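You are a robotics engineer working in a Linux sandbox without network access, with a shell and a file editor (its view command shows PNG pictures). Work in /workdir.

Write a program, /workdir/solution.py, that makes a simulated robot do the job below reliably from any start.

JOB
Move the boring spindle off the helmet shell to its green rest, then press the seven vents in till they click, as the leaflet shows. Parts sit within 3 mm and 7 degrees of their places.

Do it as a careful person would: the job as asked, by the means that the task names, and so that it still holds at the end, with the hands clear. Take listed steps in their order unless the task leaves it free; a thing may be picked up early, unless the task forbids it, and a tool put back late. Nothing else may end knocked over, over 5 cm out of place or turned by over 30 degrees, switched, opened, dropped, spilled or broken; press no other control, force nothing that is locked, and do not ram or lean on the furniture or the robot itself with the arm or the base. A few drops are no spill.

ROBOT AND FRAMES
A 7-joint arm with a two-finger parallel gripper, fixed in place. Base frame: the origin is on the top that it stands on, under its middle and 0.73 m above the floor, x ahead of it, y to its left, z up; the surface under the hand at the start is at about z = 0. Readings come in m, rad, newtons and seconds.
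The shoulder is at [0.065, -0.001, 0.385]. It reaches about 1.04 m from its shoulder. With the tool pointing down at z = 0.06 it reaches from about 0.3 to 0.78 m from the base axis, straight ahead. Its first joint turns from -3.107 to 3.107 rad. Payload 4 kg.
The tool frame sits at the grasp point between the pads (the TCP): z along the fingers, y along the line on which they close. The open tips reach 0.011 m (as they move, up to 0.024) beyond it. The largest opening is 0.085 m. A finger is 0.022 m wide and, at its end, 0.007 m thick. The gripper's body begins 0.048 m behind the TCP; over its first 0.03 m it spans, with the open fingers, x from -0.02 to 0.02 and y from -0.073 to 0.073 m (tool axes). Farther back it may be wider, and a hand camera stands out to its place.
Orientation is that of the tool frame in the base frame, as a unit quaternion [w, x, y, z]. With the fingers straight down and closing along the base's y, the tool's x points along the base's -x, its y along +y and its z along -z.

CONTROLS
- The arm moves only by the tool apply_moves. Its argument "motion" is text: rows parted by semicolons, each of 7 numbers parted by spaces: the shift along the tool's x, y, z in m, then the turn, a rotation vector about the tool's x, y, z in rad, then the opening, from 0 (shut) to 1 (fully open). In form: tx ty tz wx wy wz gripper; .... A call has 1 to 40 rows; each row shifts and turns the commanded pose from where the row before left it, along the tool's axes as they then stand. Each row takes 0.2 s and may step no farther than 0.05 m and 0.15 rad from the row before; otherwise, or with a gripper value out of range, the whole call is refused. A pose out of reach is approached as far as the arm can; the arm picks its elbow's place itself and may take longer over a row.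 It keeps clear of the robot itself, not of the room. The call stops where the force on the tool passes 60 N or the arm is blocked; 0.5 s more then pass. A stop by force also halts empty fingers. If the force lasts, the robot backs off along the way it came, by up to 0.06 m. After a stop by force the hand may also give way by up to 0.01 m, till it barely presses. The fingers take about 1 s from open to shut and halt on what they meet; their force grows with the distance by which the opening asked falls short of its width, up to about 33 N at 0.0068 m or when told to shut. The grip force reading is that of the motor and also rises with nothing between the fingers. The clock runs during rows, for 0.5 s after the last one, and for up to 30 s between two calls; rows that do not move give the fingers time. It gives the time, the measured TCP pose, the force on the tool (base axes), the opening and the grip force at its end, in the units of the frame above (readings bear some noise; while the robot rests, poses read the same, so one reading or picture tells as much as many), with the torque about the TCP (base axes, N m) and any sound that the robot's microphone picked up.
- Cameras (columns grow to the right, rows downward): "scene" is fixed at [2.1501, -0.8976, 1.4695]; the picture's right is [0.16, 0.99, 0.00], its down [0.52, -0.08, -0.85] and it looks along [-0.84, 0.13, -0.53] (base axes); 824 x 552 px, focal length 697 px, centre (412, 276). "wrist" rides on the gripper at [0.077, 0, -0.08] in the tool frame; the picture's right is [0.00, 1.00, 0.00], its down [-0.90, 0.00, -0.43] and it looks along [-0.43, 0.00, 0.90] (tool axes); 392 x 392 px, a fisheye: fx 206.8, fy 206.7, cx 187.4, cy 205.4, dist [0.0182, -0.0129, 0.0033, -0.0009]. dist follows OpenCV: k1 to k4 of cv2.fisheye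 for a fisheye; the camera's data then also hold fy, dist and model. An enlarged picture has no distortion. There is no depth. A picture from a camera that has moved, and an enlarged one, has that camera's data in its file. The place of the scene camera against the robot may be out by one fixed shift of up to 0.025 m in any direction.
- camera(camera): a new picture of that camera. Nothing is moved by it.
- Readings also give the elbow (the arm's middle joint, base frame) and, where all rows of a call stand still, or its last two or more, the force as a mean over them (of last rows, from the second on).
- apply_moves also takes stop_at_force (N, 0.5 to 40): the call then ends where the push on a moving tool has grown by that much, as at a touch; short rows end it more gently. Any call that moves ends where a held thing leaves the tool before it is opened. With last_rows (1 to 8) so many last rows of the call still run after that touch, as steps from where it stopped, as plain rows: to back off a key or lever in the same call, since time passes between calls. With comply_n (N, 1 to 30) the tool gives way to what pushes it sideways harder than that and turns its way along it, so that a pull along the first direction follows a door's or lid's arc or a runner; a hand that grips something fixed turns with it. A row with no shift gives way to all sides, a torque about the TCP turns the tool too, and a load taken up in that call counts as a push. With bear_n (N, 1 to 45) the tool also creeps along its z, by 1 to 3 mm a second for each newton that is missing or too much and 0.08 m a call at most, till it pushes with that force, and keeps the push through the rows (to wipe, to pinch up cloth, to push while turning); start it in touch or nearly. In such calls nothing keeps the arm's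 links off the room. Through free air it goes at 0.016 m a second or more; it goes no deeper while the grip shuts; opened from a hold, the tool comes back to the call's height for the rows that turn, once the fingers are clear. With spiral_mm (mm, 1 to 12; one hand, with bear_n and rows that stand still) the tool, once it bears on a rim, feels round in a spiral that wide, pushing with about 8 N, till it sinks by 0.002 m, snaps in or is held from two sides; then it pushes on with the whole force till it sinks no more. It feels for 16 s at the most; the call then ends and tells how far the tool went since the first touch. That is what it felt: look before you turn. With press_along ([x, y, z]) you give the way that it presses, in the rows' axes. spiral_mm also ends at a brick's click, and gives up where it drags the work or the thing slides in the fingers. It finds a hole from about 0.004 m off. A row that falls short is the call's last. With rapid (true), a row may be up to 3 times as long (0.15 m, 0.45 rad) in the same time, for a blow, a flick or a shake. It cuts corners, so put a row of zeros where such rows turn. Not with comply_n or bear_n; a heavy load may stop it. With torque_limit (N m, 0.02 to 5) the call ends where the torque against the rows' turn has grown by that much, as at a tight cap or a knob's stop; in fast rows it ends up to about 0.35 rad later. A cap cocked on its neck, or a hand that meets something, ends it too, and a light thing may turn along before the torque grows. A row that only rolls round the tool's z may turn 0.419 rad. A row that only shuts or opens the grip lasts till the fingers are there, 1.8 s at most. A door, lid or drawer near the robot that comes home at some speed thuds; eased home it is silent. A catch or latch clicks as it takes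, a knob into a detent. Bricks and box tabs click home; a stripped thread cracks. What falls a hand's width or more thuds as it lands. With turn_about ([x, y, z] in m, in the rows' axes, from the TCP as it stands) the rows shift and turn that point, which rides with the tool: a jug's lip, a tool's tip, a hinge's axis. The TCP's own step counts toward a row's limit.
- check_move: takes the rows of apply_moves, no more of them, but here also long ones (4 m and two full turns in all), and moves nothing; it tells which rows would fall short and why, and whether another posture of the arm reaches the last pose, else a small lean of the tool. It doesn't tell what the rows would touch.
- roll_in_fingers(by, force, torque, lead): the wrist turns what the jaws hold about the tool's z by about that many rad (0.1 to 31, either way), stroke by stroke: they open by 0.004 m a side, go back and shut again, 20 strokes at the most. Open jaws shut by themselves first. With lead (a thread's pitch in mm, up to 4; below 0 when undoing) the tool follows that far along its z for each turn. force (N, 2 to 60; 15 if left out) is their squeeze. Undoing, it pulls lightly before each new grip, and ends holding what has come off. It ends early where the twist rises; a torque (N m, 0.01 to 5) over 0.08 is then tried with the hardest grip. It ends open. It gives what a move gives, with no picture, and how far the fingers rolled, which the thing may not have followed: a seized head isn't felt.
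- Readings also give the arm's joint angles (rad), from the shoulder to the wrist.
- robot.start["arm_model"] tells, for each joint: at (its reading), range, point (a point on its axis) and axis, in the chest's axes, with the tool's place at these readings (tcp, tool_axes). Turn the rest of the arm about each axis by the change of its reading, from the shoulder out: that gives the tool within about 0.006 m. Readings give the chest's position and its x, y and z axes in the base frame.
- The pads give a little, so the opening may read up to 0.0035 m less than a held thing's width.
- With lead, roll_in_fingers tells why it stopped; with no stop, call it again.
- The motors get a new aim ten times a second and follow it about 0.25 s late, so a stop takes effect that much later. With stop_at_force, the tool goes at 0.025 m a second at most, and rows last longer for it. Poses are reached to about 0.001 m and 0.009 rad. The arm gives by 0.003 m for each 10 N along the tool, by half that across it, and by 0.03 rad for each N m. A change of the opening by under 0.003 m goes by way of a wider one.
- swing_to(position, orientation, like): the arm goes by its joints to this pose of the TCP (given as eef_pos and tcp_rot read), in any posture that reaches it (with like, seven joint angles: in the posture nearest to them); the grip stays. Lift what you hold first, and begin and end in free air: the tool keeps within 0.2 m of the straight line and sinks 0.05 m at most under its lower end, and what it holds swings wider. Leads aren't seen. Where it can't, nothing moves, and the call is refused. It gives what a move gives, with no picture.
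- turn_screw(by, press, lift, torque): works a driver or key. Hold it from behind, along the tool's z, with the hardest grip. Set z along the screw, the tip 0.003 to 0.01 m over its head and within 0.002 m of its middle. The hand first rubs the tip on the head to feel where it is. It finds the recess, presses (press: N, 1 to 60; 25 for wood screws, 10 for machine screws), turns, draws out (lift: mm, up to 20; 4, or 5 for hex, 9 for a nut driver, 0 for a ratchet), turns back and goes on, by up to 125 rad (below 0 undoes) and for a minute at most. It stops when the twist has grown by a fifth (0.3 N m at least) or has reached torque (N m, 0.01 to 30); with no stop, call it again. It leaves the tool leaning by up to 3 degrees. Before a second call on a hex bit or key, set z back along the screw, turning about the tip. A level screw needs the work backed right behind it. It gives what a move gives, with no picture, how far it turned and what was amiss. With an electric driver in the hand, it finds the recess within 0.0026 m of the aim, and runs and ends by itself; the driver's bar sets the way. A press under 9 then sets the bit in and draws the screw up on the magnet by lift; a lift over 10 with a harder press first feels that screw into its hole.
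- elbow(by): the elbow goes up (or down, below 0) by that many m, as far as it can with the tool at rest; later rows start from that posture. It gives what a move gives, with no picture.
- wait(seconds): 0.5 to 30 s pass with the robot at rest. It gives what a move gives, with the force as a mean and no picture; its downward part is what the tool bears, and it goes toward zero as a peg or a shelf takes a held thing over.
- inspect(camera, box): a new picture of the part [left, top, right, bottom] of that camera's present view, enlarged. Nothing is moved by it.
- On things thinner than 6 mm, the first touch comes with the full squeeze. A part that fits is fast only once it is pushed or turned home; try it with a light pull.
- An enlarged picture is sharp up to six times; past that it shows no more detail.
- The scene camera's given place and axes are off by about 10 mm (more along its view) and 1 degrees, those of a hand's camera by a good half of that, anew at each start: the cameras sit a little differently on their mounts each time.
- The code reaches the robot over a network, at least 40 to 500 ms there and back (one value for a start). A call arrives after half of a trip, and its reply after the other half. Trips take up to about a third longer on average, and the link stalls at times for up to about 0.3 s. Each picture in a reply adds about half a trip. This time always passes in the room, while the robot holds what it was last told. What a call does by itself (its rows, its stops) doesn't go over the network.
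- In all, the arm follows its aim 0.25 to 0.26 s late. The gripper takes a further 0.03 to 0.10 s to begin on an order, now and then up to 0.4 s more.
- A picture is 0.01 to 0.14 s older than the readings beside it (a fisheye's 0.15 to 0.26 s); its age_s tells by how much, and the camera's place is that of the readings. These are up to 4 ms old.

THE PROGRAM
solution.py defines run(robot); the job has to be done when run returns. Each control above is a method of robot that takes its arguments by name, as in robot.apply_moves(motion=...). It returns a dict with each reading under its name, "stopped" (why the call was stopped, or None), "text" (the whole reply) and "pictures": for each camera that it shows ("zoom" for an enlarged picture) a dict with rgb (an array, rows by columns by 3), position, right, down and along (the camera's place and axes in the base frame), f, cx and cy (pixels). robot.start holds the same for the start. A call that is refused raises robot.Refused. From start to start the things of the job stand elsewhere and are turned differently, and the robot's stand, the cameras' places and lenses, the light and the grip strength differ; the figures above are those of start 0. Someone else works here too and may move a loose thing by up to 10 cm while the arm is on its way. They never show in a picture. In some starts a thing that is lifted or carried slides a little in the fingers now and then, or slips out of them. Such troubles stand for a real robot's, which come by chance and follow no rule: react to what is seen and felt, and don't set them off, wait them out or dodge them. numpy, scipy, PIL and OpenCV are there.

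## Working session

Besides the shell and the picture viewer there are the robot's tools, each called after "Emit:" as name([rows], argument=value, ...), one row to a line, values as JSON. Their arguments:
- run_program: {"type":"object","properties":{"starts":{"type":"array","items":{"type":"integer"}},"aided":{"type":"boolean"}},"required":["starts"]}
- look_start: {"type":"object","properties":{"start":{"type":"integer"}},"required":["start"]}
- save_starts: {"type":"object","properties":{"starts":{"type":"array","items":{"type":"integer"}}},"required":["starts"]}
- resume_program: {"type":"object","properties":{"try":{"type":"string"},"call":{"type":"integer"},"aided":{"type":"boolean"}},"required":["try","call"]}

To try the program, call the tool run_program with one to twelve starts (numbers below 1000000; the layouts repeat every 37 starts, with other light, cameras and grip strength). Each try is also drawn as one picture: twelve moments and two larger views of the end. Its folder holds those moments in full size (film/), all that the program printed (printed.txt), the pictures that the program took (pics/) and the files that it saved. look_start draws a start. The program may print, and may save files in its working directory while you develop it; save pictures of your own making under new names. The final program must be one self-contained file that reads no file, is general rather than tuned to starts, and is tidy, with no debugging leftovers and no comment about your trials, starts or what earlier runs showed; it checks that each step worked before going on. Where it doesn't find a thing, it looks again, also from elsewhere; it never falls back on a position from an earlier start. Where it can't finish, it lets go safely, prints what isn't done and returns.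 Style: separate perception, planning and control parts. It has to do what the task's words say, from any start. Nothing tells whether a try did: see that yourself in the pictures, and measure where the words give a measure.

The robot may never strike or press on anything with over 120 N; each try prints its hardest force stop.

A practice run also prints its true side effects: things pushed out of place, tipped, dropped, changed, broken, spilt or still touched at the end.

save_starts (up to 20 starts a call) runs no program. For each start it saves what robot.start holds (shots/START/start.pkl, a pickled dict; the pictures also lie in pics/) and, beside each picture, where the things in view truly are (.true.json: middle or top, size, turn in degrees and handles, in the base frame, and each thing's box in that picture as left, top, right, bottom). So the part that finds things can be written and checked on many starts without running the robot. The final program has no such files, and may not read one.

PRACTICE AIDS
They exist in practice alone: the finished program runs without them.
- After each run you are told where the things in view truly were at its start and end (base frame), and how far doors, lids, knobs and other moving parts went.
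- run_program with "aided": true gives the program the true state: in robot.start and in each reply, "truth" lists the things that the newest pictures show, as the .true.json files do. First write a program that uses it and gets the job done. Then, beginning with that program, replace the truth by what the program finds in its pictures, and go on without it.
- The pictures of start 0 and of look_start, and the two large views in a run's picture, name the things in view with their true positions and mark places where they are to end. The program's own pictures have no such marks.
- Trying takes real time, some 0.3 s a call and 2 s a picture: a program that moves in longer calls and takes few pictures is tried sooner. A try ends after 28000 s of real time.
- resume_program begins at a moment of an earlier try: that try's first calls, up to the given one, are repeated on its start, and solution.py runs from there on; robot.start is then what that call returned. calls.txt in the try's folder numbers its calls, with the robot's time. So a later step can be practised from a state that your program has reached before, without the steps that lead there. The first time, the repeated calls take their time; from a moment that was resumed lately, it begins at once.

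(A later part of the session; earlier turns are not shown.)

```bash
cd /workdir && wc -l src/*.py && cat src/00_head.py
```

```text
   223 src/00_head.py
   137 src/10_cam.py
   102 src/11_calib.py
   220 src/12_vent.py
   170 src/13_spindle.py
   642 src/20_plan.py
   134 src/30_control.py
   569 src/40_job.py
  2197 total
"""Vented helmet shell: park the boring spindle on its rest, then press the seven vents in.

Sections: geometry, drawings, perception, planning, control, the job.
Lengths are in m and angles in rad; coordinates are the base frame's unless named otherwise.
"""
from dataclasses import dataclass, replace
from itertools import islice, product

import cv2
import numpy as np
from scipy.ndimage import binary_fill_holes, map_coordinates, maximum_filter
from scipy.optimize import least_squares
from scipy.sparse import csr_matrix
from scipy.sparse.csgraph import dijkstra
from scipy.spatial.transform import Rotation

# ======================================================================================
# Geometry
# ======================================================================================

EX, EY, UP = np.eye(3)


def dot(a, b):
    return np.einsum("...i,...i->...", a, b)


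def norm(v):
    return np.sqrt(dot(v, v))


def unit(v):
    v = np.asarray(v, float)
    return v / np.maximum(norm(v), 1e-12)[..., None]


def angle(a, b):
    return np.arccos(np.clip(dot(unit(a), unit(b)), -1, 1))


def wrap(angles):
    return (angles + np.pi) % (2 * np.pi) - np.pi


def turn(vectors):
    """Rotation matrices of rotation vectors."""
    vectors = np.asarray(vectors, float)
    return Rotation.from_rotvec(vectors.reshape(-1, 3)).as_matrix().reshape(*vectors.shape, 3)


def turn_about(axis, angles):
    return turn(np.multiply.outer(angles, axis))


def turn_onto(a, b):
    """The least rotation that takes direction a onto direction b."""
    axis = np.cross(a, b)
    return turn((unit(axis) if norm(axis) > 1e-9 else across(a)[0]) * angle(a, b))


def across(axis):
    """Two unit vectors square to the axis and to each other; the first one is level."""
    first = unit(np.cross(UP, axis)) if norm(axis[:2]) > 1e-6 else EY
    return first, np.cross(axis, first)


def axes_along(axis):
    return np.c_[(*across(axis), axis)]


def circle(count):
    return np.linspace(0, 2 * np.pi, count, endpoint=False)


def spokes(axis, count):
    a, b = across(axis)
    return np.outer(np.cos(circle(count)), a) + np.outer(np.sin(circle(count)), b)


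def directions(count):
    """Directions all round, pi / count apart."""
    rings = [np.sin(tilt) * spokes(UP, int(2 * count * np.sin(tilt))) + np.cos(tilt) * UP
             for tilt in np.linspace(0, np.pi, count + 1)[1:-1]]
    return np.concatenate([[UP, -UP]] + rings)


def grid(*axes):
    return np.stack(np.meshgrid(*axes, indexing="ij"), -1).reshape(-1, len(axes))


def steps(low, high, step):
    return np.arange(low, high + step / 2, step)


@dataclass(eq=False)
class Frame:
    """A place and three axes (the columns of R)."""
    p: np.ndarray
    R: np.ndarray

    def out(self, local):
        return self.p + np.asarray(local) @ self.R.T

    def local(self, points):
        return (points - self.p) @ self.R

    def shifted(self, by):
        return Frame(self.p + by, self.R)

    def backed(self, distance):
        return self.shifted(-distance * self.R[:, 2])

    def within(self, frame):
        return replace(self, p=frame.local(self.p), R=frame.R.T @ self.R)

    def out_of(self, frame):
        return replace(self, p=frame.out(self.p), R=frame.R @ self.R)


def level_frame(x, y, yaw):
    return Frame(np.array([x, y, 0.0]), turn(UP * yaw))


@dataclass(eq=False)
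class Part:
    """A round thing. For a vent: the middle of its head, and its axis from stem to head."""
    centre: np.ndarray
    axis: np.ndarray
    colour: str = ""
    score: float = 0.0

    def within(self, frame):
        return replace(self, centre=frame.local(self.centre), axis=self.axis @ frame.R)

    def out_of(self, frame):
        return replace(self, centre=frame.out(self.centre), axis=frame.R @ self.axis)

    def shifted(self, by):
        return replace(self, centre=self.centre + by)


# ======================================================================================
# Drawings
# ======================================================================================

# A vent's outline as (radius, height over the middle of its head), from stem to top.
VENT_PROFILE = np.array([(0.0064, -0.0155), (0.0078, -0.0141), (0.0078, -0.0065),
                         (0.012, -0.0065), (0.012, 0.0043), (0.0102, 0.0065)])
VENT_TARGET_RINGS = (0.00233, 0.00424, 0.0055)
HEAD_RADIUS, HEAD_HALF, STEM_RADIUS, STEM_LENGTH = 0.012, 0.0065, 0.0078, 0.009


def vent_height(axis):
    """How high the middle of a vent's head stands over its lowest point."""
    return np.max(VENT_PROFILE @ [norm(axis[:2]), -axis[2]])


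# The jig's frame lies under the crown hole, with x towards the rest and y towards the leaflet.
# The collars are listed in the leaflet's order, each with the colour of its vent.
COLLARS = [Part(np.array(centre), unit(axis), colour) for colour, centre, axis in (
    ("white", (0.0, 0.0, 0.181), (0, 0, 1)),
    ("yellow", (-0.0547, -0.0315, 0.1667), (-0.42, -0.35, 1)),
    ("yellow", (-0.0525, 0.0296, 0.1670), (-0.42, 0.35, 1)),
    ("blue", (-0.0005, -0.0491, 0.1669), (0, -0.68, 1)),
    ("blue", (-0.0002, 0.0518, 0.1666), (0, 0.64, 1)),
    ("red", (0.0484, -0.0283, 0.1671), (0.44, -0.39, 1)),
    ("red", (0.0537, 0.0303, 0.1673), (0.46, 0.32, 1)))]
COLLAR_RADIUS = 0.0134
RACKS = [grid([-0.2278], steps(-0.1093, 0.1007, 0.07), [0.022]),
         grid([0.2923], steps(-0.1046, 0.0354, 0.07), [0.022])]
RACK_HOLE_RADIUS = 0.0083
REST_TOP, REST_RADIUS, REST_DEPTH = np.array([0.1919, 0.0853, 0.146]), 0.024, 0.024
# The shell: a flat brim, an upright wall with these radii all round, and a dome on that.
SHELL_RADII = np.array([127, 129, 120, 111, 107, 112, 123, 132, 134, 138, 128, 115, 106, 104, 105, 114]) / 1000
BRIM_WIDTH, BRIM_TOP, WALL_TOP, DOME_HEIGHT = 0.015, 0.026, 0.052, 0.128
CLAMPS = np.array([(-0.108, 0.092, 0.026), (0.099, 0.091, 0.026),
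                   (-0.110, -0.094, 0.026), (0.088, -0.081, 0.026)])
# Board, jig plate and racks as (x from, x to, y from, y to, top).
SLABS = np.array([(-0.364, 0.396, -0.164, 0.156, 0.010), (-0.163, 0.232, -0.129, 0.131, 0.020),
                  (-0.250, -0.207, -0.132, 0.121, 0.022), (0.271, 0.314, -0.127, 0.056, 0.022)])
TABLE_FRONT, TABLE_END = -0.34, 0.6
# Convex bodies as faces (outward normal, offset): the leaflet on its stand and the two walls.
SURROUNDINGS = [np.array([(1, 0, 0, -0.105), (0, -0.805, 0.593, -0.130), (0, 0, 1, 0.275)]),
                np.array([(1, 0, 0, -0.60)]), np.array([(0, -1, 0, -0.37)])]

# The spindle's outline as (half width, corner radius, height over the foot of its flange): bit,
# pilot, flange, neck and nose are round; collar, body and cap are square.
SPINDLE_PROFILE = np.array([
    (2.8, 2.8, -16), (2.8, 2.8, -9), (7, 7, -9), (7, 7, 0), (16.6, 16.6, 0), (16.6, 16.6, 4.2),
    (11, 11, 4.2), (11, 11, 16.3), (18.5, 18.5, 16.3), (19.3, 19.3, 37), (21.2, 5, 37),
    (22, 5, 42.6), (21.8, 5, 112.9), (21.3, 6, 136.8), (20.3, 5, 138)]) / 1000
SPINDLE_BIT, SPINDLE_TOP, SPINDLE_WIDTH = 0.016, 0.138, 0.044
SPINDLE_BOX = np.array([(-0.024, -0.024, -SPINDLE_BIT), (0.024, 0.024, SPINDLE_TOP)])
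CAP_MIDDLE, SPINDLE_BALANCE = 0.126, 0.075

# The robot: its links, its joint ranges, and the stand as a box and as upright cylinders
# (x, y, radius, from z, to z).
SHOULDER, UPPER_ARM, FOREARM, HAND_LENGTH = np.array([0.06, 0, 0.3848]), 0.4208, 0.3143, 0.3095
JOINT_LOW = np.array([-3.05, -2.19, -3.05, 0.04, -3.05, -2.04, -3.05])
JOINT_HIGH = np.array([3.05, 2.19, 3.05, 2.53, 3.05, 2.04, 3.05])
STAND_PLATE = np.array([(-0.10, -0.14, 0.07), (0.11, 0.21, 0.10)])
STAND_POSTS = [(0, 0, 0.11, -0.1, 0.07), (0.06, 0, 0.05, 0.1, 0.44),
               (-0.067, 0.167, 0.045, 0.1, 0.13), (-0.067, 0.167, 0.03, 0.1, 0.9),
               (-0.067, 0.167, 0.08, 0.86, 1.2)]
CAMERA = Frame(np.array([0.077, 0, -0.08]), np.c_[EY, unit([-0.9027, 0, -0.4302]),
                                                  unit([-0.4302, 0, 0.9027])])
TOOL_DOWN = np.diag([-1.0, 1.0, -1.0])
PAD_HALF, PAD_TIP, FULL_OPENING = 0.011, 0.024, 0.085


def hand_balls(opening):
    """The hand in the tool frame, as balls (x, y, z, radius) that include a small margin."""
    w = opening / 2
    pad = grid([-PAD_HALF, 0, PAD_HALF], [w, w + 0.007], [PAD_TIP], [0.001])
    side = np.r_[pad, grid([-0.0075, 0.0075], [w + 0.0035], [0.016, 0.004], [0.0055]),
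                 [(0, w + 0.007, 0.010, 0.009), (0, w + 0.009, -0.006, 0.013),
                  (0, w + 0.017, -0.027, 0.023), (0, 0.045, -0.055, 0.027),
                  (0, 0.043, -0.082, 0.028), (0, 0.015, -0.072, 0.03),
                  (-0.042, 0.012, -0.102, 0.03), (0.055, 0.028, -0.152, 0.034)]]
    middle = grid([0], [0], steps(-0.31, -0.11, 0.04), [0.052])
    return np.r_[side, side * [1, -1, 1, 1], middle, [(0.08, 0, -0.096, 0.036)]]
```

```bash
cd /workdir && cat src/20_plan.py
```

```text
# ======================================================================================
# Planning
# ======================================================================================

def beyond(gaps):
    """The signed distance from a box-like body, given the gaps beyond its pairs of faces."""
    return np.sqrt(sum(np.maximum(gap, 0) ** 2 for gap in gaps)) + np.minimum(np.max(gaps, 0), 0)


def box_distance(xyz, low, high):
    return beyond([np.maximum(a - v, v - b) for v, a, b in zip(xyz, low, high)])


def post_distance(xyz, x, y, radius, low, high):
    return beyond([np.hypot(xyz[0] - x, xyz[1] - y) - radius, np.maximum(low - xyz[2], xyz[2] - high)])


def shell_radius(x, y):
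    """The radius of the shell's wall towards a place of the jig's frame."""
    return np.interp(np.arctan2(y, x), circle(len(SHELL_RADII)), SHELL_RADII, period=2 * np.pi)


def shell_distance(xyz):
    wall, spread = shell_radius(*xyz[:2]), np.hypot(*xyz[:2])
    out, up = spread / wall, np.maximum(xyz[2] - WALL_TOP, 0) / DOME_HEIGHT
    size = np.hypot(out, up) + 1e-9
    return np.minimum((size - 1) * size / (np.hypot(out / wall, up / DOME_HEIGHT) + 1e-9),
                      beyond([spread - wall - BRIM_WIDTH, xyz[2] - BRIM_TOP]))


class World:
    """The obstacles: the fixtures, the spindle where it stands, loose and seated vents."""

    def __init__(self, jig, spindle=None):
        self.jig, self.spindle = jig, spindle
        self.loose, self.seated = [], []

    def floor(self, points):
        """The height of the table, board, plate or rack under the points."""
        x, y, _ = np.moveaxis(self.jig.local(points), -1, 0)[..., None]
        x0, x1, y0, y1, top = SLABS.T
        return np.max(top * (x > x0) * (x < x1) * (y > y0) * (y < y1), -1)

    def dome(self, points):
        """The height of the shell under the points; 0 beside it."""
        x, y, _ = np.moveaxis(self.jig.local(points), -1, 0)
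        inside = np.maximum(1 - (np.hypot(x, y) / shell_radius(x, y)) ** 2, 0)
        return (inside > 0) * WALL_TOP + DOME_HEIGHT * np.sqrt(inside)

    def hazard(self, points):
        """About how likely a thing that falls from the points is to roll off the table or
        into a corner. From the shell it runs outwards."""
        local = self.jig.local(points)[..., :2]
        runs = np.where(self.dome(points) > 0, 0.36 / (norm(local) + 0.01), 1)
        edge = np.minimum(runs * local[..., 1] - TABLE_FRONT, TABLE_END - runs * local[..., 0])
        fall = np.clip(points[..., 2] - self.floor(points) - 0.016, 0, 0.17)
        return np.exp(-np.maximum(edge, 0) / (0.012 + 0.4 * fall)) + 0.3 * fall

    def distance(self, points, ignore=None):
        """How far the points are from the nearest obstacle other than the one to ignore."""
        base = np.ascontiguousarray(points.reshape(-1, 3).T)
        local = np.ascontiguousarray(self.jig.local(base.T).T)
        found = [base[2], shell_distance(local),
                 post_distance(local, *REST_TOP[:2], REST_RADIUS, REST_TOP[2] - REST_DEPTH, REST_TOP[2]),
                 post_distance(local, *REST_TOP[:2], 0.014, 0, REST_TOP[2]),
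                 box_distance(base, *STAND_PLATE)]
        found += [post_distance(base, *post) for post in STAND_POSTS]
        found += [np.max(faces[:, :3] @ local - faces[:, 3:], 0) for faces in SURROUNDINGS]
        found += [box_distance(local, (x0, y0, -1), (x1, y1, top)) for x0, x1, y0, y1, top in SLABS]
        found += [norm(local.T - clamp) - 0.016 for clamp in CLAMPS]
        found += [norm(base.T - vent.centre) - 0.015 for vent in self.loose + self.seated
                  if vent is not ignore]
        if self.spindle is not None and self.spindle is not ignore:
            found.append(box_distance(self.spindle.local(base.T).T, *SPINDLE_BOX))
        return np.min(found, 0).reshape(points.shape[:-1])

    def settled(self, vent, eye):
        """The vent moved along the line of sight onto the surface under it, unless it is
        clearly propped up higher."""
        ray = vent.centre - eye
        gap = vent.centre[2] - vent_height(vent.axis) - self.floor(vent.centre)
        return vent.shifted(-ray * gap / ray[2]) if gap < 0.03 * norm(ray) else vent

    def in_sight(self, eye, points):
        share = np.linspace(0.035 / norm(eye - points), 1, 18).T[..., None]
        return self.distance(points[:, None] + share * (eye - points)[:, None]).min(1) > 0.011

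    def cells(self, xs, ys):
        """Places on the jig frame's grid where the head of a loose vent could be."""
        points = self.jig.out(grid(xs, ys, [0]))
        dome = self.dome(points)
        points[:, 2] = np.maximum(self.floor(points), dome) + 0.014
        level = (dome == 0) | (dome > 0.155)
        return points[level & (World(self.jig, self.spindle).distance(points) > 0.002)]


def world_at_first(jig):
    return World(jig, Spindle(jig.out(COLLARS[0].centre), jig.R, score=1))


def stands_on(spindle, place):
    """Whether the spindle stands upright with its flange down on that place."""
    miss = spindle.centre - place - SPINDLE_BALANCE * UP
    return norm(miss[:2]) < 0.006 and abs(miss[2]) < 0.004 and angle(spindle.R[:, 2], UP) < 0.11


def clear_of_hand(tool, opening, points):
    """Whether the hand's camera has the points in its view and not behind the fingers."""
    rays = unit(tool.local(points) - CAMERA.p)
    balls = hand_balls(opening)
    balls = balls[balls[:, 2] > -0.06]
    offsets = balls[:, :3] - CAMERA.p
    hidden = angle(rays[:, None], offsets) < np.arcsin(balls[:, 3] / norm(offsets)) + 0.05
    return ~hidden.any(1) & (angle(rays, CAMERA.R[:, 2]) < 0.85)


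def arm_chain(q):
    """The elbow, the wrist and the forearm's axes at the joint angles q."""
    upper = turn_about(UP, q[..., 0]) @ turn_about(EY, q[..., 1])
    fore = upper @ turn_about(-UP, q[..., 2]) @ turn_about(EY, q[..., 3])
    elbow = SHOULDER + UPPER_ARM * upper[..., 2]
    return elbow, elbow + FOREARM * fore[..., 2], fore


def tool_at(q):
    _, wrist, fore = arm_chain(q)
    R = fore @ turn_about(-UP, q[..., 4]) @ turn_about(EY, q[..., 5]) @ turn_about(UP, np.pi - q[..., 6])
    return Frame(wrist + HAND_LENGTH * R[..., 2], R)


def postures(tool, twist):
    """The joint angles for tool poses, given the third joint's angle and with the sixth bent
    forward; and how far they are from the ends of their ranges (below 0: out of reach)."""
    reach = tool.p - HAND_LENGTH * tool.R[..., 2] - SHOULDER
    cosine = (dot(reach, reach) - UPPER_ARM ** 2 - FOREARM ** 2) / (2 * UPPER_ARM * FOREARM)
    bend = np.arccos(np.clip(cosine, -1, 1))
    ahead, aside = FOREARM * np.sin(bend) * np.cos(twist), -FOREARM * np.sin(bend) * np.sin(twist)
    level = dot(reach[..., :2], reach[..., :2]) - aside ** 2
    out = np.sqrt(np.maximum(level, 0))
    q = np.zeros((*out.shape, 7))
    q[..., 0] = np.arctan2(reach[..., 1], reach[..., 0]) - np.arctan2(aside, out)
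    q[..., 1] = np.arctan2(out, reach[..., 2]) - np.arctan2(ahead, UPPER_ARM + FOREARM * np.cos(bend))
    q[..., 2], q[..., 3] = twist, bend
    rest = np.swapaxes(arm_chain(q)[2], -1, -2) @ tool.R
    q[..., 4] = -np.arctan2(rest[..., 1, 2], rest[..., 0, 2])
    q[..., 5] = np.arccos(np.clip(rest[..., 2, 2], -1, 1))
    q[..., 6] = np.pi - np.arctan2(rest[..., 2, 1], -rest[..., 2, 0])
    q = wrap(q)
    room = np.minimum(q - JOINT_LOW, JOINT_HIGH - q).min(-1)
    return q, np.min([room, q[..., 3] - 0.2, q[..., 5] - 0.2, 4 * (out - 0.08)], 0)


def posture_at(tool, reading):
    """The joint angles, near those read, at which the arm's model has the tool at that pose."""
    def misses(q):
        model = tool_at(q)
        return np.r_[model.p - tool.p, 0.2 * (model.R - tool.R).ravel(), 0.01 * (q - reading)]

    return least_squares(misses, reading).x


def hand_points(tool, balls):
    return tool.p[..., None, :] + balls[:, :3] @ np.swapaxes(tool.R, -1, -2)


def arm_clearance(world, q):
    """The least gap between the arm's links and the world, or the upper arm and the hand."""
    elbow, wrist, _ = arm_chain(q)
    links = [SHOULDER + t * (elbow - SHOULDER) for t in (0.5, 0.62, 0.75, 0.87)]
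    links += [elbow + t * (wrist - elbow) for t in np.linspace(0, 0.85, 6)]
    links = np.stack(links, -2)
    hand = hand_points(tool_at(q), np.array([(0, 0, 0), (0, 0, -0.1), (0.06, 0, -0.12)]))
    own = norm(hand[..., None, :] - links[..., None, :4, :]).min((-1, -2)) - 0.13
    return np.minimum(world.distance(links).min(-1) - 0.06, own)


def clearance(world, q, balls):
    """The least gap round the arm and the balls; small balls, as at the fingers, need less."""
    hand = world.distance(hand_points(tool_at(q), balls)) - balls[:, 3]
    return np.minimum((hand * np.where(balls[:, 3] < 0.02, 1.6, 1)).min(-1), arm_clearance(world, q))


def travel_time(a, b):
    return np.abs(a - b).max(-1) / 0.34


def fingertips(tool):
    return tool.p + PAD_TIP * tool.R[..., 2]


def high_postures(start, goal, chance):
    """Postures over either end of a way, and scattered over its middle."""
    found = []
    for q in (start, goal):
        tool = tool_at(q)
        shifts = np.r_[np.outer([0.02, 0.05, 0.1, 0.17, 0.25, 0.35], UP),
                       np.outer([-0.05, -0.12], tool.R[:, 2]), chance.normal([0, 0, 0.15], 0.1, (25, 3))]
        found.append(postures(tool.shifted(shifts), q[2])[0])
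    scatter = chance.normal([0, -0.3, 0, -0.1, 0, 0, 0], 0.35, (200, 7)) * np.linspace(0.3, 2, 200)[:, None]
    return np.concatenate(found + [start + chance.random((200, 1)) * (goal - start) + scatter])


def low_postures(world, start, goal, chance):
    """Postures with the fingertips a little over the table, or beside and over the shell."""
    low = world.jig.out(grid(steps(-0.42, 0.42, 0.03), steps(-0.26, 0.23, 0.03), [0]))
    low[:, 2] = world.floor(low[:, None] + 0.03 * spokes(UP, 6)).max(1) + 0.046
    high = world.jig.out(chance.uniform([-0.35, -0.2, 0.06], [0.35, 0.2, 0.33], (400, 3)))
    between = start + chance.random((len(low) + len(high), 1)) * (goal - start)
    R = tool_at(between).R
    found, room = postures(Frame(np.r_[low, high] - PAD_TIP * R[..., 2], R), between[:, 2])
    return found[room > 0.05]


def cheapest_way(nodes, pairs, costs, passable):
    """The cheapest passable way from the first node to the last over the pairs; may be empty."""
    graph = csr_matrix((costs, pairs), (len(nodes), len(nodes)))
    graph, passed = graph.maximum(graph.T), set()
    for _ in range(300):
        lengths, onward = dijkstra(graph, indices=len(nodes) - 1, return_predecessors=True)
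        if lengths[0] == np.inf:
            break
        way = [0]
        while way[-1] != len(nodes) - 1:
            way.append(onward[way[-1]])
        for a, b in zip(way, way[1:]):
            if (a, b) not in passed and not passable(nodes[a], nodes[b]):
                graph[a, b] = graph[b, a] = np.inf
                break
            passed.add((a, b))
        else:
            return nodes[way]
    return nodes[:0]


def plan_route(world, start, goal, balls, loaded, chance):
    """Postures that lead the hand's balls from start to goal with room to spare, if any do.
    A load is carried low, and away from the table's edge."""
    ends = np.array([start, goal])
    end_room = clearance(world, ends, balls)

    def free(q):
        wanted = np.minimum(0.7 * end_room, end_room) - 0.002 + 0.06 * np.abs(q[:, None] - ends).max(-1)
        return clearance(world, q, balls) > np.minimum(wanted.min(1), 0.035)

    def passable(a, b):
        return free(np.linspace(a, b, 3 + int(np.abs(a - b).max() / 0.035))).all()

    def costs(a, b, stop):
        hazard = world.hazard(fingertips(tool_at(np.linspace(a, b, 9)[1::2]))).mean(0) if loaded else 0
        return (travel_time(a, b) + stop + 0.5 * norm(a - b)) * (1 + 30 * hazard)

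    if not loaded and passable(start, goal):
        return [start, goal]
    for neighbours in (10, 20):
        nodes = high_postures(start, goal, chance)
        if loaded:
            nodes = np.r_[nodes, low_postures(world, start, goal, chance)]
        usable = np.all((nodes > JOINT_LOW + 0.05) & (nodes < JOINT_HIGH - 0.05), 1) & free(nodes)
        nodes = np.r_[[start], nodes[usable & (nodes[:, 3] > 0.25) & (nodes[:, 5] > 0.15)], [goal]]
        places = np.c_[fingertips(tool_at(nodes)), 0.07 * nodes]
        near = np.argsort(norm(places[:, None] - places), 1)[:, 1:neighbours + 1]
        a, b = np.repeat(np.arange(len(nodes)), near.shape[1]), near.ravel()
        nodes = cheapest_way(nodes, (a, b), costs(nodes[a], nodes[b], 0), passable)
        if len(nodes):
            a, b = np.triu_indices(len(nodes), 1)
            return list(cheapest_way(nodes, (a, b), costs(nodes[a], nodes[b], 0.9), passable))
    return []


@dataclass
class Station:
    """A tool pose to work at, the pose from which it is approached in a straight line, and
    the arm's posture there."""
    pose: Frame
    entry: Frame
    posture: np.ndarray
    opening: float
    cost: float
    index: int


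TWISTS = steps(-1.5, 1.5, 0.5)


def stations(world, now, poses, costs, backs=0.0, opening=FULL_OPENING, ignore=None, margin=0.0):
    """Those of the poses that the hand and arm can take, cheapest first. `backs` are the
    shifts from the poses to their entries; `now` is the arm's posture."""
    if not len(costs):
        return []
    backs = np.broadcast_to(backs, poses.p.shape)
    balls = hand_balls(opening)
    points = hand_points(poses, balls)
    gaps = np.min([world.distance(points + t * backs[:, None], ignore) for t in (0, 0.2, 0.5, 1)], 0)
    gaps -= balls[:, 3] + margin
    fingers, body = gaps[:, balls[:, 3] < 0.02].min(1), gaps[:, balls[:, 3] >= 0.02].min(1)
    costs = costs + 0.5 * np.clip(1 - fingers / 0.003, 0, 1) + 2 * np.clip(1 - body / 0.025, 0, 1) ** 2
    keep = np.flatnonzero((fingers > 0) & (body > 0.002))
    if not len(keep):
        return []
    tools = Frame(poses.p[keep, None], poses.R[keep, None])
    (inner, inner_room), (outer, outer_room) = (
        postures(tools.shifted(t * backs[keep, None]), TWISTS) for t in (0, 1))
    room = np.minimum(inner_room, outer_room)
    total = costs[keep, None] + 0.3 * np.abs(TWISTS) + 2 * np.clip(1 - room / 0.3, 0, 1) ** 2
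    if now is not None:
        total += 0.12 * travel_time(now, outer)
    total[(room < 0.06) | (np.abs(inner - outer).max(-1) > 0.9)] = np.inf
    order = np.argsort(total, None)[:min(1500, np.isfinite(total).sum())]
    if not len(order):
        return []
    rows, columns = np.unravel_index(order, total.shape)
    gap = np.minimum(*(arm_clearance(world, q[rows, columns]) for q in (inner, outer)))
    total = total[rows, columns] + 2 * np.clip(1 - gap / 0.04, 0, 1) ** 2
    found = {}
    for k in np.argsort(total):
        index = keep[rows[k]]
        if gap[k] > margin and index not in found and len(found) < 40:
            pose = Frame(poses.p[index], poses.R[index])
            found[index] = Station(pose, pose.shifted(backs[index]), outer[rows[k], columns[k]],
< truncated lines 320-352 >
...orld.distance(shifts[:, :, None] + balls[:, :3]) - balls[:, 3])
    scraping = np.maximum(np.minimum(gaps[:, :1], 0) - gaps, 0).max((1, 2))
    best = np.argmin(scraping + 0.012 * angle(ways, UP))
    return shifts[best, np.argmax(gaps[best].min(1) > 0.014)]


def spindle_holds():
    """Ways for the spindle to sit in the fingers (tool frame) and how poor each is. The table
    gives the fingers' lean in degrees, and in mm the grip's height and how far it stops short."""
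    table = [(0, 112, 0, 0), (20, 117, 0, 0.4), (40, 121, 0, 0.8), (135, 55, 6, 1.5)]
    table += [(lean, height, short, 1) for height in (55, 75, 95, 110)
              for lean, short in ((60, 11), (75, 7), (90, 7), (105, 7), (120, 11))]
    table += [(lean, 18, 4, 3) for lean in (150, 165, 180)]
    holds = []
    for lean, height, short, cost in table:
        for side in (-1, 1) if lean % 180 else (1,):
            R = turn(EY * np.radians(side * lean)) @ TOOL_DOWN
            cap_hidden = side * lean > 30
            holds.append((Spindle((short * UP - height * R[:, 2]) / 1000, R), cost + 1.5 * cap_hidden))
    return holds


def tool_holding(held, spindle):
    """The tool poses at which a spindle that is held so has the given poses."""
    R = spindle.R @ held.R.T
    return Frame(spindle.p - R @ held.p, R)


def rest_stations(world, now, held, rest):
    """Ways to stand the held spindle on its rest, rather square to the jig and not turned."""
    yaws = circle(24)
    poses = tool_holding(held, Frame(rest, turn_about(UP, yaws) @ world.jig.R))
    costs = np.abs(np.sin(2 * yaws))
    if now is not None:
        costs += 0.3 * (3 - np.einsum("nij,ij->n", poses.R, tool_at(now).R))
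    return stations(world, now, poses, costs, (SPINDLE_BIT + 0.03) * UP, ignore=world.spindle)


def resting_costs(world, rest):
    """The spindle's holds, each made dearer by how awkward it is to stand it on its rest so."""
    holds = []
    for held, cost in spindle_holds():
        found = rest_stations(world, None, held, rest)
        holds.append((held, cost + (found[min(2, len(found) - 1)].cost if found else 15)))
    return holds


def spindle_stations(world, now, spindle, holds, failed=()):
    """Ways to pick the spindle up, cheapest first; those like the failed poses come late."""
    faces = Frame(spindle.p, spindle.R @ turn_about(UP, circle(4)))
    tools = [tool_holding(held, faces) for held, _ in holds]
    poses = Frame(np.concatenate([tool.p for tool in tools]), np.concatenate([tool.R for tool in tools]))
    costs = np.repeat([cost for _, cost in holds], 4) + 50 * norm((poses.p - spindle.centre)[:, :2])
    costs += 2 * np.abs(poses.R[:, 2, 1]) + repeats(poses, failed)
    found = []
    for opening, extra in ((FULL_OPENING, 0), (0.058, 1)):
        found += stations(world, now, poses, costs + extra, -0.07 * poses.R[..., 2], opening, spindle)
    return sorted(found, key=lambda station: station.cost)


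def repeats(poses, failed):
    """An extra cost for poses that are like the failed ones."""
    return sum(3 * ((np.einsum("nij,ij->n", poses.R, pose.R) > 2.85) & (norm(poses.p - pose.p) < 0.02))
               for pose in failed)


def free_spots(world, now, size, room, count):
    """Level places of that half size with that much room round them, the handiest first, with costs."""
    spots = world.jig.out(grid(steps(-0.4, 0.45, 0.025), steps(-0.26, 0.24, 0.025), [0]))
    spots[:, 2] = world.floor(spots)
    level = np.all(world.floor(spots[:, None] + size * spokes(UP, 12)) == spots[:, 2:], 1)
    spots = spots[level & (world.distance(spots + 0.06 * UP) > 0.05)]
    for vent in world.loose:
        spots = spots[norm(spots - vent.centre) > room]
    unhandy = 8 * np.abs(norm((spots - SHOULDER)[:, :2]) - 0.46) + 8 * norm(spots - tool_at(now).p)
    unhandy += 10 * world.hazard(spots + 0.06 * UP) - 8 * np.minimum(world.distance(spots + 0.15 * UP), 0.13)
    chosen = []
    for k in np.argsort(unhandy):
        if len(chosen) < count and all(norm(spots[k] - spot) > 0.05 + 0.005 * len(chosen) for spot, _ in chosen):
            chosen.append((spots[k], unhandy[k]))
    return chosen


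def lay_down_stations(world, now, held, holds):
    """Ways to lay the held spindle down, or stand it on its cap, for a new grip."""
    lying = turn(EY * np.pi / 2) @ turn_about(UP, circle(4))
    targets, costs = [], []
    for spot, unhandy in free_spots(world, now, 0.06, 0.11, 6):
        for R in turn_about(UP, circle(8)) @ world.jig.R:
            targets += [Spindle(spot + UP * SPINDLE_WIDTH / 2 - SPINDLE_BALANCE * face[:, 2], face)
                        for face in R @ lying]
            targets.append(Spindle(spot + UP * SPINDLE_TOP, R @ TOOL_DOWN))
            costs += [unhandy + 3 * abs(R[:, 0] @ world.jig.R[:, 1])] * 4 + [unhandy + 5]
    if not targets:
        return
    poses = tool_holding(held, Frame(*map(np.array, zip(*((t.p, t.R) for t in targets)))))
    found = stations(world, now, poses, np.array(costs), 0.06 * UP, 0.062, margin=-0.002)
    dear = []
    for station in found:
        next_grips = spindle_stations(world, station.posture, targets[station.index], holds)
        if next_grips and next_grips[0].cost < 14:
            yield station
        else:
            dear.append(station)
    yield from dear


WIDE, NARROW, HOVER = 0.042, 0.031, 0.045
PAD_CORNERS = grid([-PAD_HALF, PAD_HALF], [0], [PAD_TIP])
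FINGERS_ALONG = np.array([0, 0, 1.0])
LEANS = np.linspace(-0.72, 0.72, 13)
# What a grip costs after which the vent can only be stood up, laid on its side, or moved.
STAND_UP, TOPPLE, SHIFT = 3, 8, 18


def fingertip_lead(centres, direction):
    """How far the fingertips reach past a vent's head middle along a direction (tool frame)."""
    return np.max([dot(corner - centres, direction) for corner in PAD_CORNERS], 0)


def insertable(held):
    """Whether a vent that is held so (tool frame) can be pressed home."""
    return (angle(-held.axis, FINGERS_ALONG) < 0.8 and abs(held.axis[1]) < 0.3
            and fingertip_lead(held.centre, -held.axis) < HEAD_HALF + 0.001)


def grasps(world, vent, opening, seating):
    """Tool poses that pinch the vent, and their costs. The cheapest hold it ready for its
    hole (`seating` is the cost of that by LEANS); dearer ones let it be stood up, laid on its
    side or just moved, for a new grip."""
    closings = np.r_[spokes(vent.axis, 24), [vent.axis, -vent.axis]]
    closings = closings[np.abs(closings[:, 2]) < 0.3]
    steepest = unit(closings * closings[:, 2:] - UP)
    R = np.stack([np.cross(closings, steepest), closings, steepest], -1)
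    R = (R[:, None] @ turn_about(EY, np.radians(steps(-60, 60, 5)))).reshape(-1, 3, 3)
    axes, downs = vent.axis @ R, -R[:, 2]
    lean = np.arctan2(axes[:, 0], -axes[:, 2])
    endwise = np.abs(axes[:, 1]) > 0.5
    centres = grid(steps(-0.009, 0.009, 0.001), [0], steps(0.014, 0.027, 0.0005))
    line = centres[:, None] + axes[:, None, None] * np.linspace(-HEAD_HALF, 0.0043, 12)[:, None]
    inside = np.minimum(PAD_HALF - np.abs(line[..., 0]), PAD_TIP - line[..., 2])
    hold = np.clip(inside / 0.001, 0, 1).mean(-1) + 20 * np.clip(inside, 0, 0.005).mean(-1)
    hold -= 3 * np.abs(centres[:, 0])
    pads = grid([-0.012, 0.012], np.outer([-1, 1], [opening / 2, opening / 2 + 0.009]).ravel(), [0.005])
    floors = world.floor(vent.centre + pads @ np.swapaxes(R, 1, 2)).max(1)
    hold[fingertip_lead(centres, downs[:, None]) > vent.centre[2] - floors[:, None] - 0.0022] = 0
    sides = unit(FINGERS_ALONG - axes * axes[:, 2:])
    purposes = ((-axes, HEAD_HALF - 0.0012, np.interp(lean, LEANS, seating, 99, 99) + lean ** 2),
                (-axes, 0.013, (STAND_UP if vent.axis[2] < 0.9 else SHIFT) + np.abs(lean)),
                (sides, 0.0095, (TOPPLE if vent.axis[2] < -0.5 else SHIFT) + sides[:, 0] ** 2 + endwise),
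                (axes, 0.004, SHIFT + axes[:, 0] ** 2))
    places, turns, costs = [], [], []
    for direction, lead, cost in purposes:
        merit = hold * (fingertip_lead(centres, direction[:, None]) < lead)
        use = (direction[:, 0] < 0.66) & (direction[:, 2] > 0.55) & (merit.max(1) > 0.45)
        use &= cost < SHIFT + 2
        middle = vent.centre - np.outer(endwise * STEM_LENGTH / 2, vent.axis)
        places.append((middle - np.einsum("nij,nj->ni", R, centres[merit.argmax(1)]))[use])
        turns.append(R[use])
        costs.append((cost + 3 * (1 - merit.max(1)) + 2 * np.abs(R[:, 2, 1]))[use])
    return Frame(np.concatenate(places), np.concatenate(turns)), np.concatenate(costs)


def pinches(vent, opening):
    """Tool poses that just catch the vent between the pads, to get it out of a corner, and
    their costs."""
    yaw, lean, roll, x, z = grid(circle(24), steps(-1.05, 1.05, 0.35), [-0.4, 0, 0.4],
                                 [-0.006, 0, 0.006], [0.016, 0.02, 0.023, 0.0255]).T
    R = turn_about(UP, yaw) @ turn_about(EY, lean) @ turn_about(EX, roll) @ TOOL_DOWN
    along = R[..., 1] @ vent.axis
    skew = np.sqrt(np.maximum(1 - along ** 2, 0))
    ahead, behind = (np.max(VENT_PROFILE @ [skew, side * along], 0) for side in (1, -1))
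    places = vent.centre - np.einsum("nij,nj->ni", R, np.c_[x, (behind - ahead) / 2, z])
    costs = SHIFT + 4 + 4e4 * (z - 0.016) ** 2 + 150 * np.abs(x)
    costs += np.abs(lean) + 3 * np.abs(roll) + 4 * skew * np.abs(along)
    fits = ahead + behind < opening - 0.004
    return Frame(places[fits], R[fits]), costs[fits]


def grasp_stations(world, now, vent, seating, failed=(), anyhow=False):
    """Ways to pick the vent up, cheapest first; those like the failed poses come late."""
    found = []

    def add(poses, costs, opening):
        found.extend(stations(world, now, poses, costs + 0.7 * (opening == NARROW) + repeats(poses, failed),
                              -0.055 * poses.R[..., 2], opening, vent))
        found.sort(key=lambda station: station.cost)

    for opening in (WIDE, NARROW):
        if not found or found[0].cost > 2.5:
            add(*grasps(world, vent, opening, seating), opening)
    for opening in (WIDE, NARROW):
        if anyhow and (not found or found[0].cost > SHIFT + 7):
            add(*pinches(vent, opening), opening)
    return found


def tool_for(held, target, like):
    """The tool pose that brings the held vent to the target with the least turn from `like`."""
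    R = turn_onto(like @ held.axis, target.axis) @ like
    return Frame(target.centre - R @ held.centre, R)


def placings(held, target):
    """Tool poses all round the target's axis that bring the held vent there."""
    R = turn_about(target.axis, circle(24)) @ turn_onto(held.axis, target.axis)
    return Frame(target.centre - R @ held.centre, R)


def seat_stations(world, now, held, seat):
    poses = placings(held, seat)
    return stations(world, now, poses, 0.5 * angle(poses.R[..., 2], -UP), 0.035 * seat.axis,
                    0.036, margin=-0.0015)


def sheltered_stations(world, now, held, seat):
    """Ways to bring the held vent over its seat, each from an entry near by from which it
    would not roll off the table."""
    hovers = [station.pose.shifted(HOVER * seat.axis) for station in seat_stations(world, now, held, seat)[:5]]
    over = seat.centre + HOVER * seat.axis
    entries = np.r_[[over], world.jig.out(grid(steps(-0.12, 0.12, 0.04), [0, 0.04], [0.235]))]
    hazards = world.hazard(np.linspace(entries, over, 6))
    costs = 60 * (hazards[0] + 2 * norm(entries - over) * hazards.mean(0))
    found = []
    for rank, hover in enumerate(hovers):
        poses = Frame(np.tile(hover.p, (len(entries), 1)), np.tile(hover.R, (len(entries), 1, 1)))
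        found += stations(world, now, poses, costs + 0.5 * rank, entries - over, 0.036, margin=0.004)[:2]
    return sorted(found, key=lambda station: station.cost)


def seating_costs(world, seat):
    """How awkward it is to press a vent home that leans in the fingers by each of LEANS."""
    costs = []
    for lean in LEANS:
        axis = np.array([np.sin(lean), 0, -np.cos(lean)])
        centre = PAD_CORNERS[int(lean < 0)] + axis * 0.005 if abs(lean) > 0.3 else FINGERS_ALONG * 0.021
        found = seat_stations(world, None, Part(centre, axis), seat)
        costs.append(found[min(2, len(found) - 1)].cost + (len(found) < 3) if found else 99)
    return np.array(costs) - min(min(costs), 20)


def set_down_stations(world, now, held, target):
    """Ways to bring the held vent down to the target, or as near as the fingers let it."""
    ring = placings(held, target)
    usable = (ring.R[:, 2, 2] < -0.45) & (np.abs(ring.R[:, 2, 1]) < 0.3)
    p, R = ring.p[usable], ring.R[usable]
    roll = np.abs(R[:, 2, 1])
    drops = np.maximum(fingertip_lead(held.centre, -R[:, 2]) + 0.025 * roll - vent_height(target.axis), 0)
    return stations(world, now, Frame(p + np.outer(drops + 0.001, UP), R), 3 * roll + 2e5 * drops ** 2,
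                    0.025 * UP, 0.036, margin=-0.001)


def put_down_stations(world, now, held, seating):
    """Stations that stand or lay the held vent in a free place from which it can be gripped
    anew, best first. Upright is better than on its side, and that better than upside down."""
    attitudes = [([UP], 5), (sorted(spokes(UP, 8), key=lambda axis: abs(axis[0])), 8), ([-UP], 13)]
    if 0.25 < abs(held.axis[1]) < 0.96:
        attitudes = [(turn_about(UP, circle(8)) @ TOOL_DOWN @ held.axis, 13)]
    spots, found, good = free_spots(world, now, 0.028, 0.07, 14), [], 0
    for axes, wanted in attitudes:
        for (spot, unhandy), axis in product(spots, axes):
            target = Part(spot + UP * vent_height(axis), world.jig.R @ axis)
            ways = set_down_stations(world, now, held, target)[:2]
            if ways:
                next_grips = grasp_stations(world, ways[0].posture, target, seating)
                prospect, rolls_to_edge = next_grips[0].cost if next_grips else 99, abs(axis[0])
                found += [replace(way, cost=way.cost + unhandy + rolls_to_edge + 2 * prospect) for way in ways]
                good += prospect < wanted and ways[0].cost < 6
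            if good == 2:
                break
        if good:
            break
    return sorted(found, key=lambda station: station.cost)


def search_stations(world, now, cells, weights, visited):
    """Vantages over the table, by how much weight of the cells they show from above."""
    eyes = world.jig.out(grid(steps(-0.45, 0.45, 0.1), steps(-0.34, 0.16, 0.1), [0.3, 0.43]))
    eyes = eyes[np.all([norm(eyes - eye) > 0.03 for eye in visited] + [world.distance(eyes) > 0.08], 0)]
    cells, weights = cells[::1 + len(cells) // 300], weights[::1 + len(cells) // 300]
    gains = np.zeros(len(eyes))
    for k, eye in enumerate(eyes):
        under = angle(eye - cells, UP) < 0.55
        if under.any():
            gains[k] = weights[under] @ world.in_sight(eye, cells[under])
    useful = gains > 0
    if not useful.any():
        return []
    return vantages(world, now, eyes[useful], circle(8), -2 * np.log(gains[useful, None]))
```

```bash
cd /workdir && sed -n 318,356p src/20_plan.py; cat src/30_control.py
```

```text
            pose = Frame(poses.p[index], poses.R[index])
            found[index] = Station(pose, pose.shifted(backs[index]), outer[rows[k], columns[k]],
                                   opening, total[k], index)
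    return list(found.values())


def vantages(world, now, eyes, yaws, costs=0.0):
    """Stations with the tool upright and the camera at one of the eyes; costs by eye and yaw."""
    R = np.tile(turn_about(UP, yaws) @ TOOL_DOWN, (len(eyes), 1, 1))
    poses = Frame(np.repeat(eyes, len(yaws), 0) - R @ CAMERA.p, R)
    costs = np.broadcast_to(costs, (len(eyes), len(yaws))).ravel()
    return stations(world, now, poses, costs, margin=0.025)


def vantages_round(world, now, point, height, used):
    """Vantages that look at a point from some height over it, from sides other than the used ones."""
    yaws, radius = circle(12), 0.3 * height + 0.07
    eyes = point + height * UP - radius * turn_about(UP, yaws) @ EX
    costs = 3 * wrap(yaws[:, None] - yaws) ** 2
    for eye in used:
        costs += 6 * np.exp(-(norm(eyes - eye) / (1.2 * radius)) ** 2)[:, None]
    hidden = [not World(world.jig).in_sight(eye, point[None] + 0.01 * UP)[0] for eye in eyes]
    return vantages(world, now, eyes, yaws, costs + 3 * np.array(hidden)[:, None])


def spindle_balls(spindle):
    heights, radii = np.array([(-11, 6), (2, 17), (24, 22), (52, 29), (76, 29), (100, 29), (121, 29)]).T
    return np.c_[spindle.out(np.outer(heights, UP) / 1000), radii / 1000]


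def way_out(world, balls):
    """The shift, upright if that scrapes nothing, that takes the balls well clear of the world."""
    ways = unit(UP + np.r_[[(0, 0, 0)], 0.4 * spokes(UP, 8), spokes(UP, 8)])
    shifts = ways[:, None] * steps(0, 0.3, 0.01)[:, None]
    gaps = (world.distance(shifts[:, :, None] + balls[:, :3]) - balls[:, 3])
    scraping = np.maximum(np.minimum(gaps[:, :1], 0) - gaps, 0).max((1, 2))
    best = np.argmin(scraping + 0.012 * angle(ways, UP))
    return shifts[best, np.argmax(gaps[best].min(1) > 0.014)]

# ======================================================================================
# Control
# ======================================================================================

class Setback(Exception):
    """A step did not work out; it may be tried again."""


class DeadEnd(Exception):
    """A step did not work out, and trying it again would not help."""


class Arm:
    """Moves, grips and takes pictures, and keeps track of the commanded pose (`aim`)."""

    def __init__(self, robot):
        self.robot, self.reply = robot, robot.start
        self.lens = robot.start["pictures"]["wrist"]
        self.aim, self.opening = self.tool, FULL_OPENING
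        self.mount, self.still, self.heard = np.zeros(6), True, ""

    @property
    def tool(self):
        turned = Rotation.from_quat(np.roll(self.reply["tcp_rot"], -1))
        return Frame(np.array(self.reply["eef_pos"], float), turned.as_matrix())

    @property
    def posture(self):
        return posture_at(self.tool, np.array(self.reply["joint angles"], float))

    @property
    def width(self):
        return self.reply["gripper_width"]

    @property
    def holding(self):
        return self.opening == 0 and self.width > 0.009

    @property
    def clicked(self):
        return "snap" in self.heard or "click" in self.heard

    def _note(self, reply, goal):
        """Take in a move's reply; whether the move got to its goal."""
        self.reply, self.still = reply, False
        self.heard += reply["text"].partition("heard:")[2].partition("\n")[0]
        self.aim, miss, force = goal, goal.local(self.tool.p), np.linalg.norm(reply["contact_force"])
        if reply["stopped"] or norm(miss) > 0.004 + 0.0007 * force \
                or np.trace(goal.R.T @ self.tool.R) < 1 + 2 * np.cos(0.05 + 0.002 * force):
            self.aim = self.tool
        log(f"   move {goal.p} miss {(self.tool.p - goal.p) * 1000} F {reply['contact_force']} w {self.width} q {reply['joint angles']} t {reply['time_s']}", (reply["stopped"] or "")[:60], *[h.split("\n")[0] for h in reply["text"].split("heard:")[1:]])  #dbg
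        return self.aim is goal

    def _rows(self, start, goal, step):
        shift, twist = goal.p - start.p, Rotation.from_matrix(start.R.T @ goal.R).as_rotvec()
        count = int(np.clip(np.ceil(max(norm(shift) / step, norm(twist) / 0.1)), 1, 40))
        return ";".join(" ".join(f"{value:.6f}" for value in (
            *(shift / count @ start.R @ turn(twist * k / count)), *(twist / count),
            self.opening / FULL_OPENING)) for k in range(count))

    def line(self, goal, step=0.025, **options):
        """Move straight to the goal, `step` m to a row; whether it got there."""
        return self.path([(goal, step)], **options)

    def path(self, legs, **options):
        """Move along straight legs, each a goal and its m to a row; whether it got to the end."""
        poses = [self.aim] + [goal for goal, _ in legs]
        rows = ";".join(self._rows(start, *leg) for start, leg in zip(poses, legs))
        return self._note(self.robot.apply_moves(motion=rows, **options), poses[-1])

    def can_reach(self, goal):
        return not self.robot.check_move(motion=self._rows(self.aim, goal, 0.025)).get("would fall short")

    def swing(self, start, goal):
        """Move by the joints from one posture to another; whether it got there."""
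        way = tool_at(np.linspace(start, goal, 9))
        bulge = norm(np.cross(way.p - way.p[0], unit(way.p[-1] - way.p[0]))).max()
        if bulge > 0.12 or way.p[:, 2].min() < way.p[[0, -1], 2].min() - 0.025:
            return self.swing(start, (start + goal) / 2) and self.swing((start + goal) / 2, goal)
        poses = [Frame(p, R) for p, R in zip(way.p[1:], way.R[1:])]
        try:
            reply = self.robot.swing_to(
                position=poses[-1].p.tolist(), like=goal.tolist(),
                orientation=np.roll(Rotation.from_matrix(poses[-1].R).as_quat(), 1).tolist())
        except self.robot.Refused:
            log("   refused", goal)  #dbg
            return all(self.can_reach(pose) and self.line(pose, stop_at_force=10) for pose in poses)
        log("   like", goal, "off", np.abs(np.array(reply["joint angles"]) - goal).max())  #dbg
        return self._note(reply, poses[-1]) and np.abs(reply["joint angles"] - goal).max() < 0.5

    def grip(self, opening):
        if opening != self.opening:
            self.opening, aim = opening, self.aim
            self.line(aim)
            self.aim = self.aim if self.reply["stopped"] else aim

    def feel_in(self, direction, force):
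        """Feel round for the hole that a held thing has just missed, and push it in."""
        rows = ";".join([self._rows(self.aim, self.aim, 1)] * 5)
        reply = self.robot.apply_moves(motion=rows, bear_n=force, spiral_mm=4,
                                       press_along=(direction @ self.aim.R).tolist())
        log("   spiral:", reply["text"].partition("first touch")[2][:30])  #dbg
        self._note(reply, self.aim)
        self.aim = self.tool

    def pause(self, seconds):
        self.reply, self.still = self.robot.wait(seconds=seconds), True

    def look(self):
        if not self.still:
            self.pause(0.5)
        return Picture(self.robot.camera(camera="wrist")["pictures"]["wrist"], self.mount)

    def overview(self):
        return Picture(self.robot.camera(camera="scene")["pictures"]["scene"])

    def lens_now(self):
        """The wide picture's geometry at the present pose."""
        axes = self.tool.R @ CAMERA.R
        return Picture(dict(self.lens, position=self.tool.out(CAMERA.p), right=axes[:, 0],
                            down=axes[:, 1], along=axes[:, 2]), self.mount)

    def zoom(self, point, half):
        """An enlarged picture that reaches `half` m to each side of the point."""
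        if not self.still:
            self.pause(0.5)
        lens = self.lens_now()
        size = np.array(lens.rgb.shape[1::-1])
        half = np.clip(half / lens.pixel_size(point), 30, 130)
        middle = np.clip(lens.project(point), half, size - half)
        box = np.r_[middle - half, middle + half].astype(int).tolist()
        return Picture(self.robot.inspect(camera="wrist", box=box)["pictures"]["zoom"], self.mount)
```

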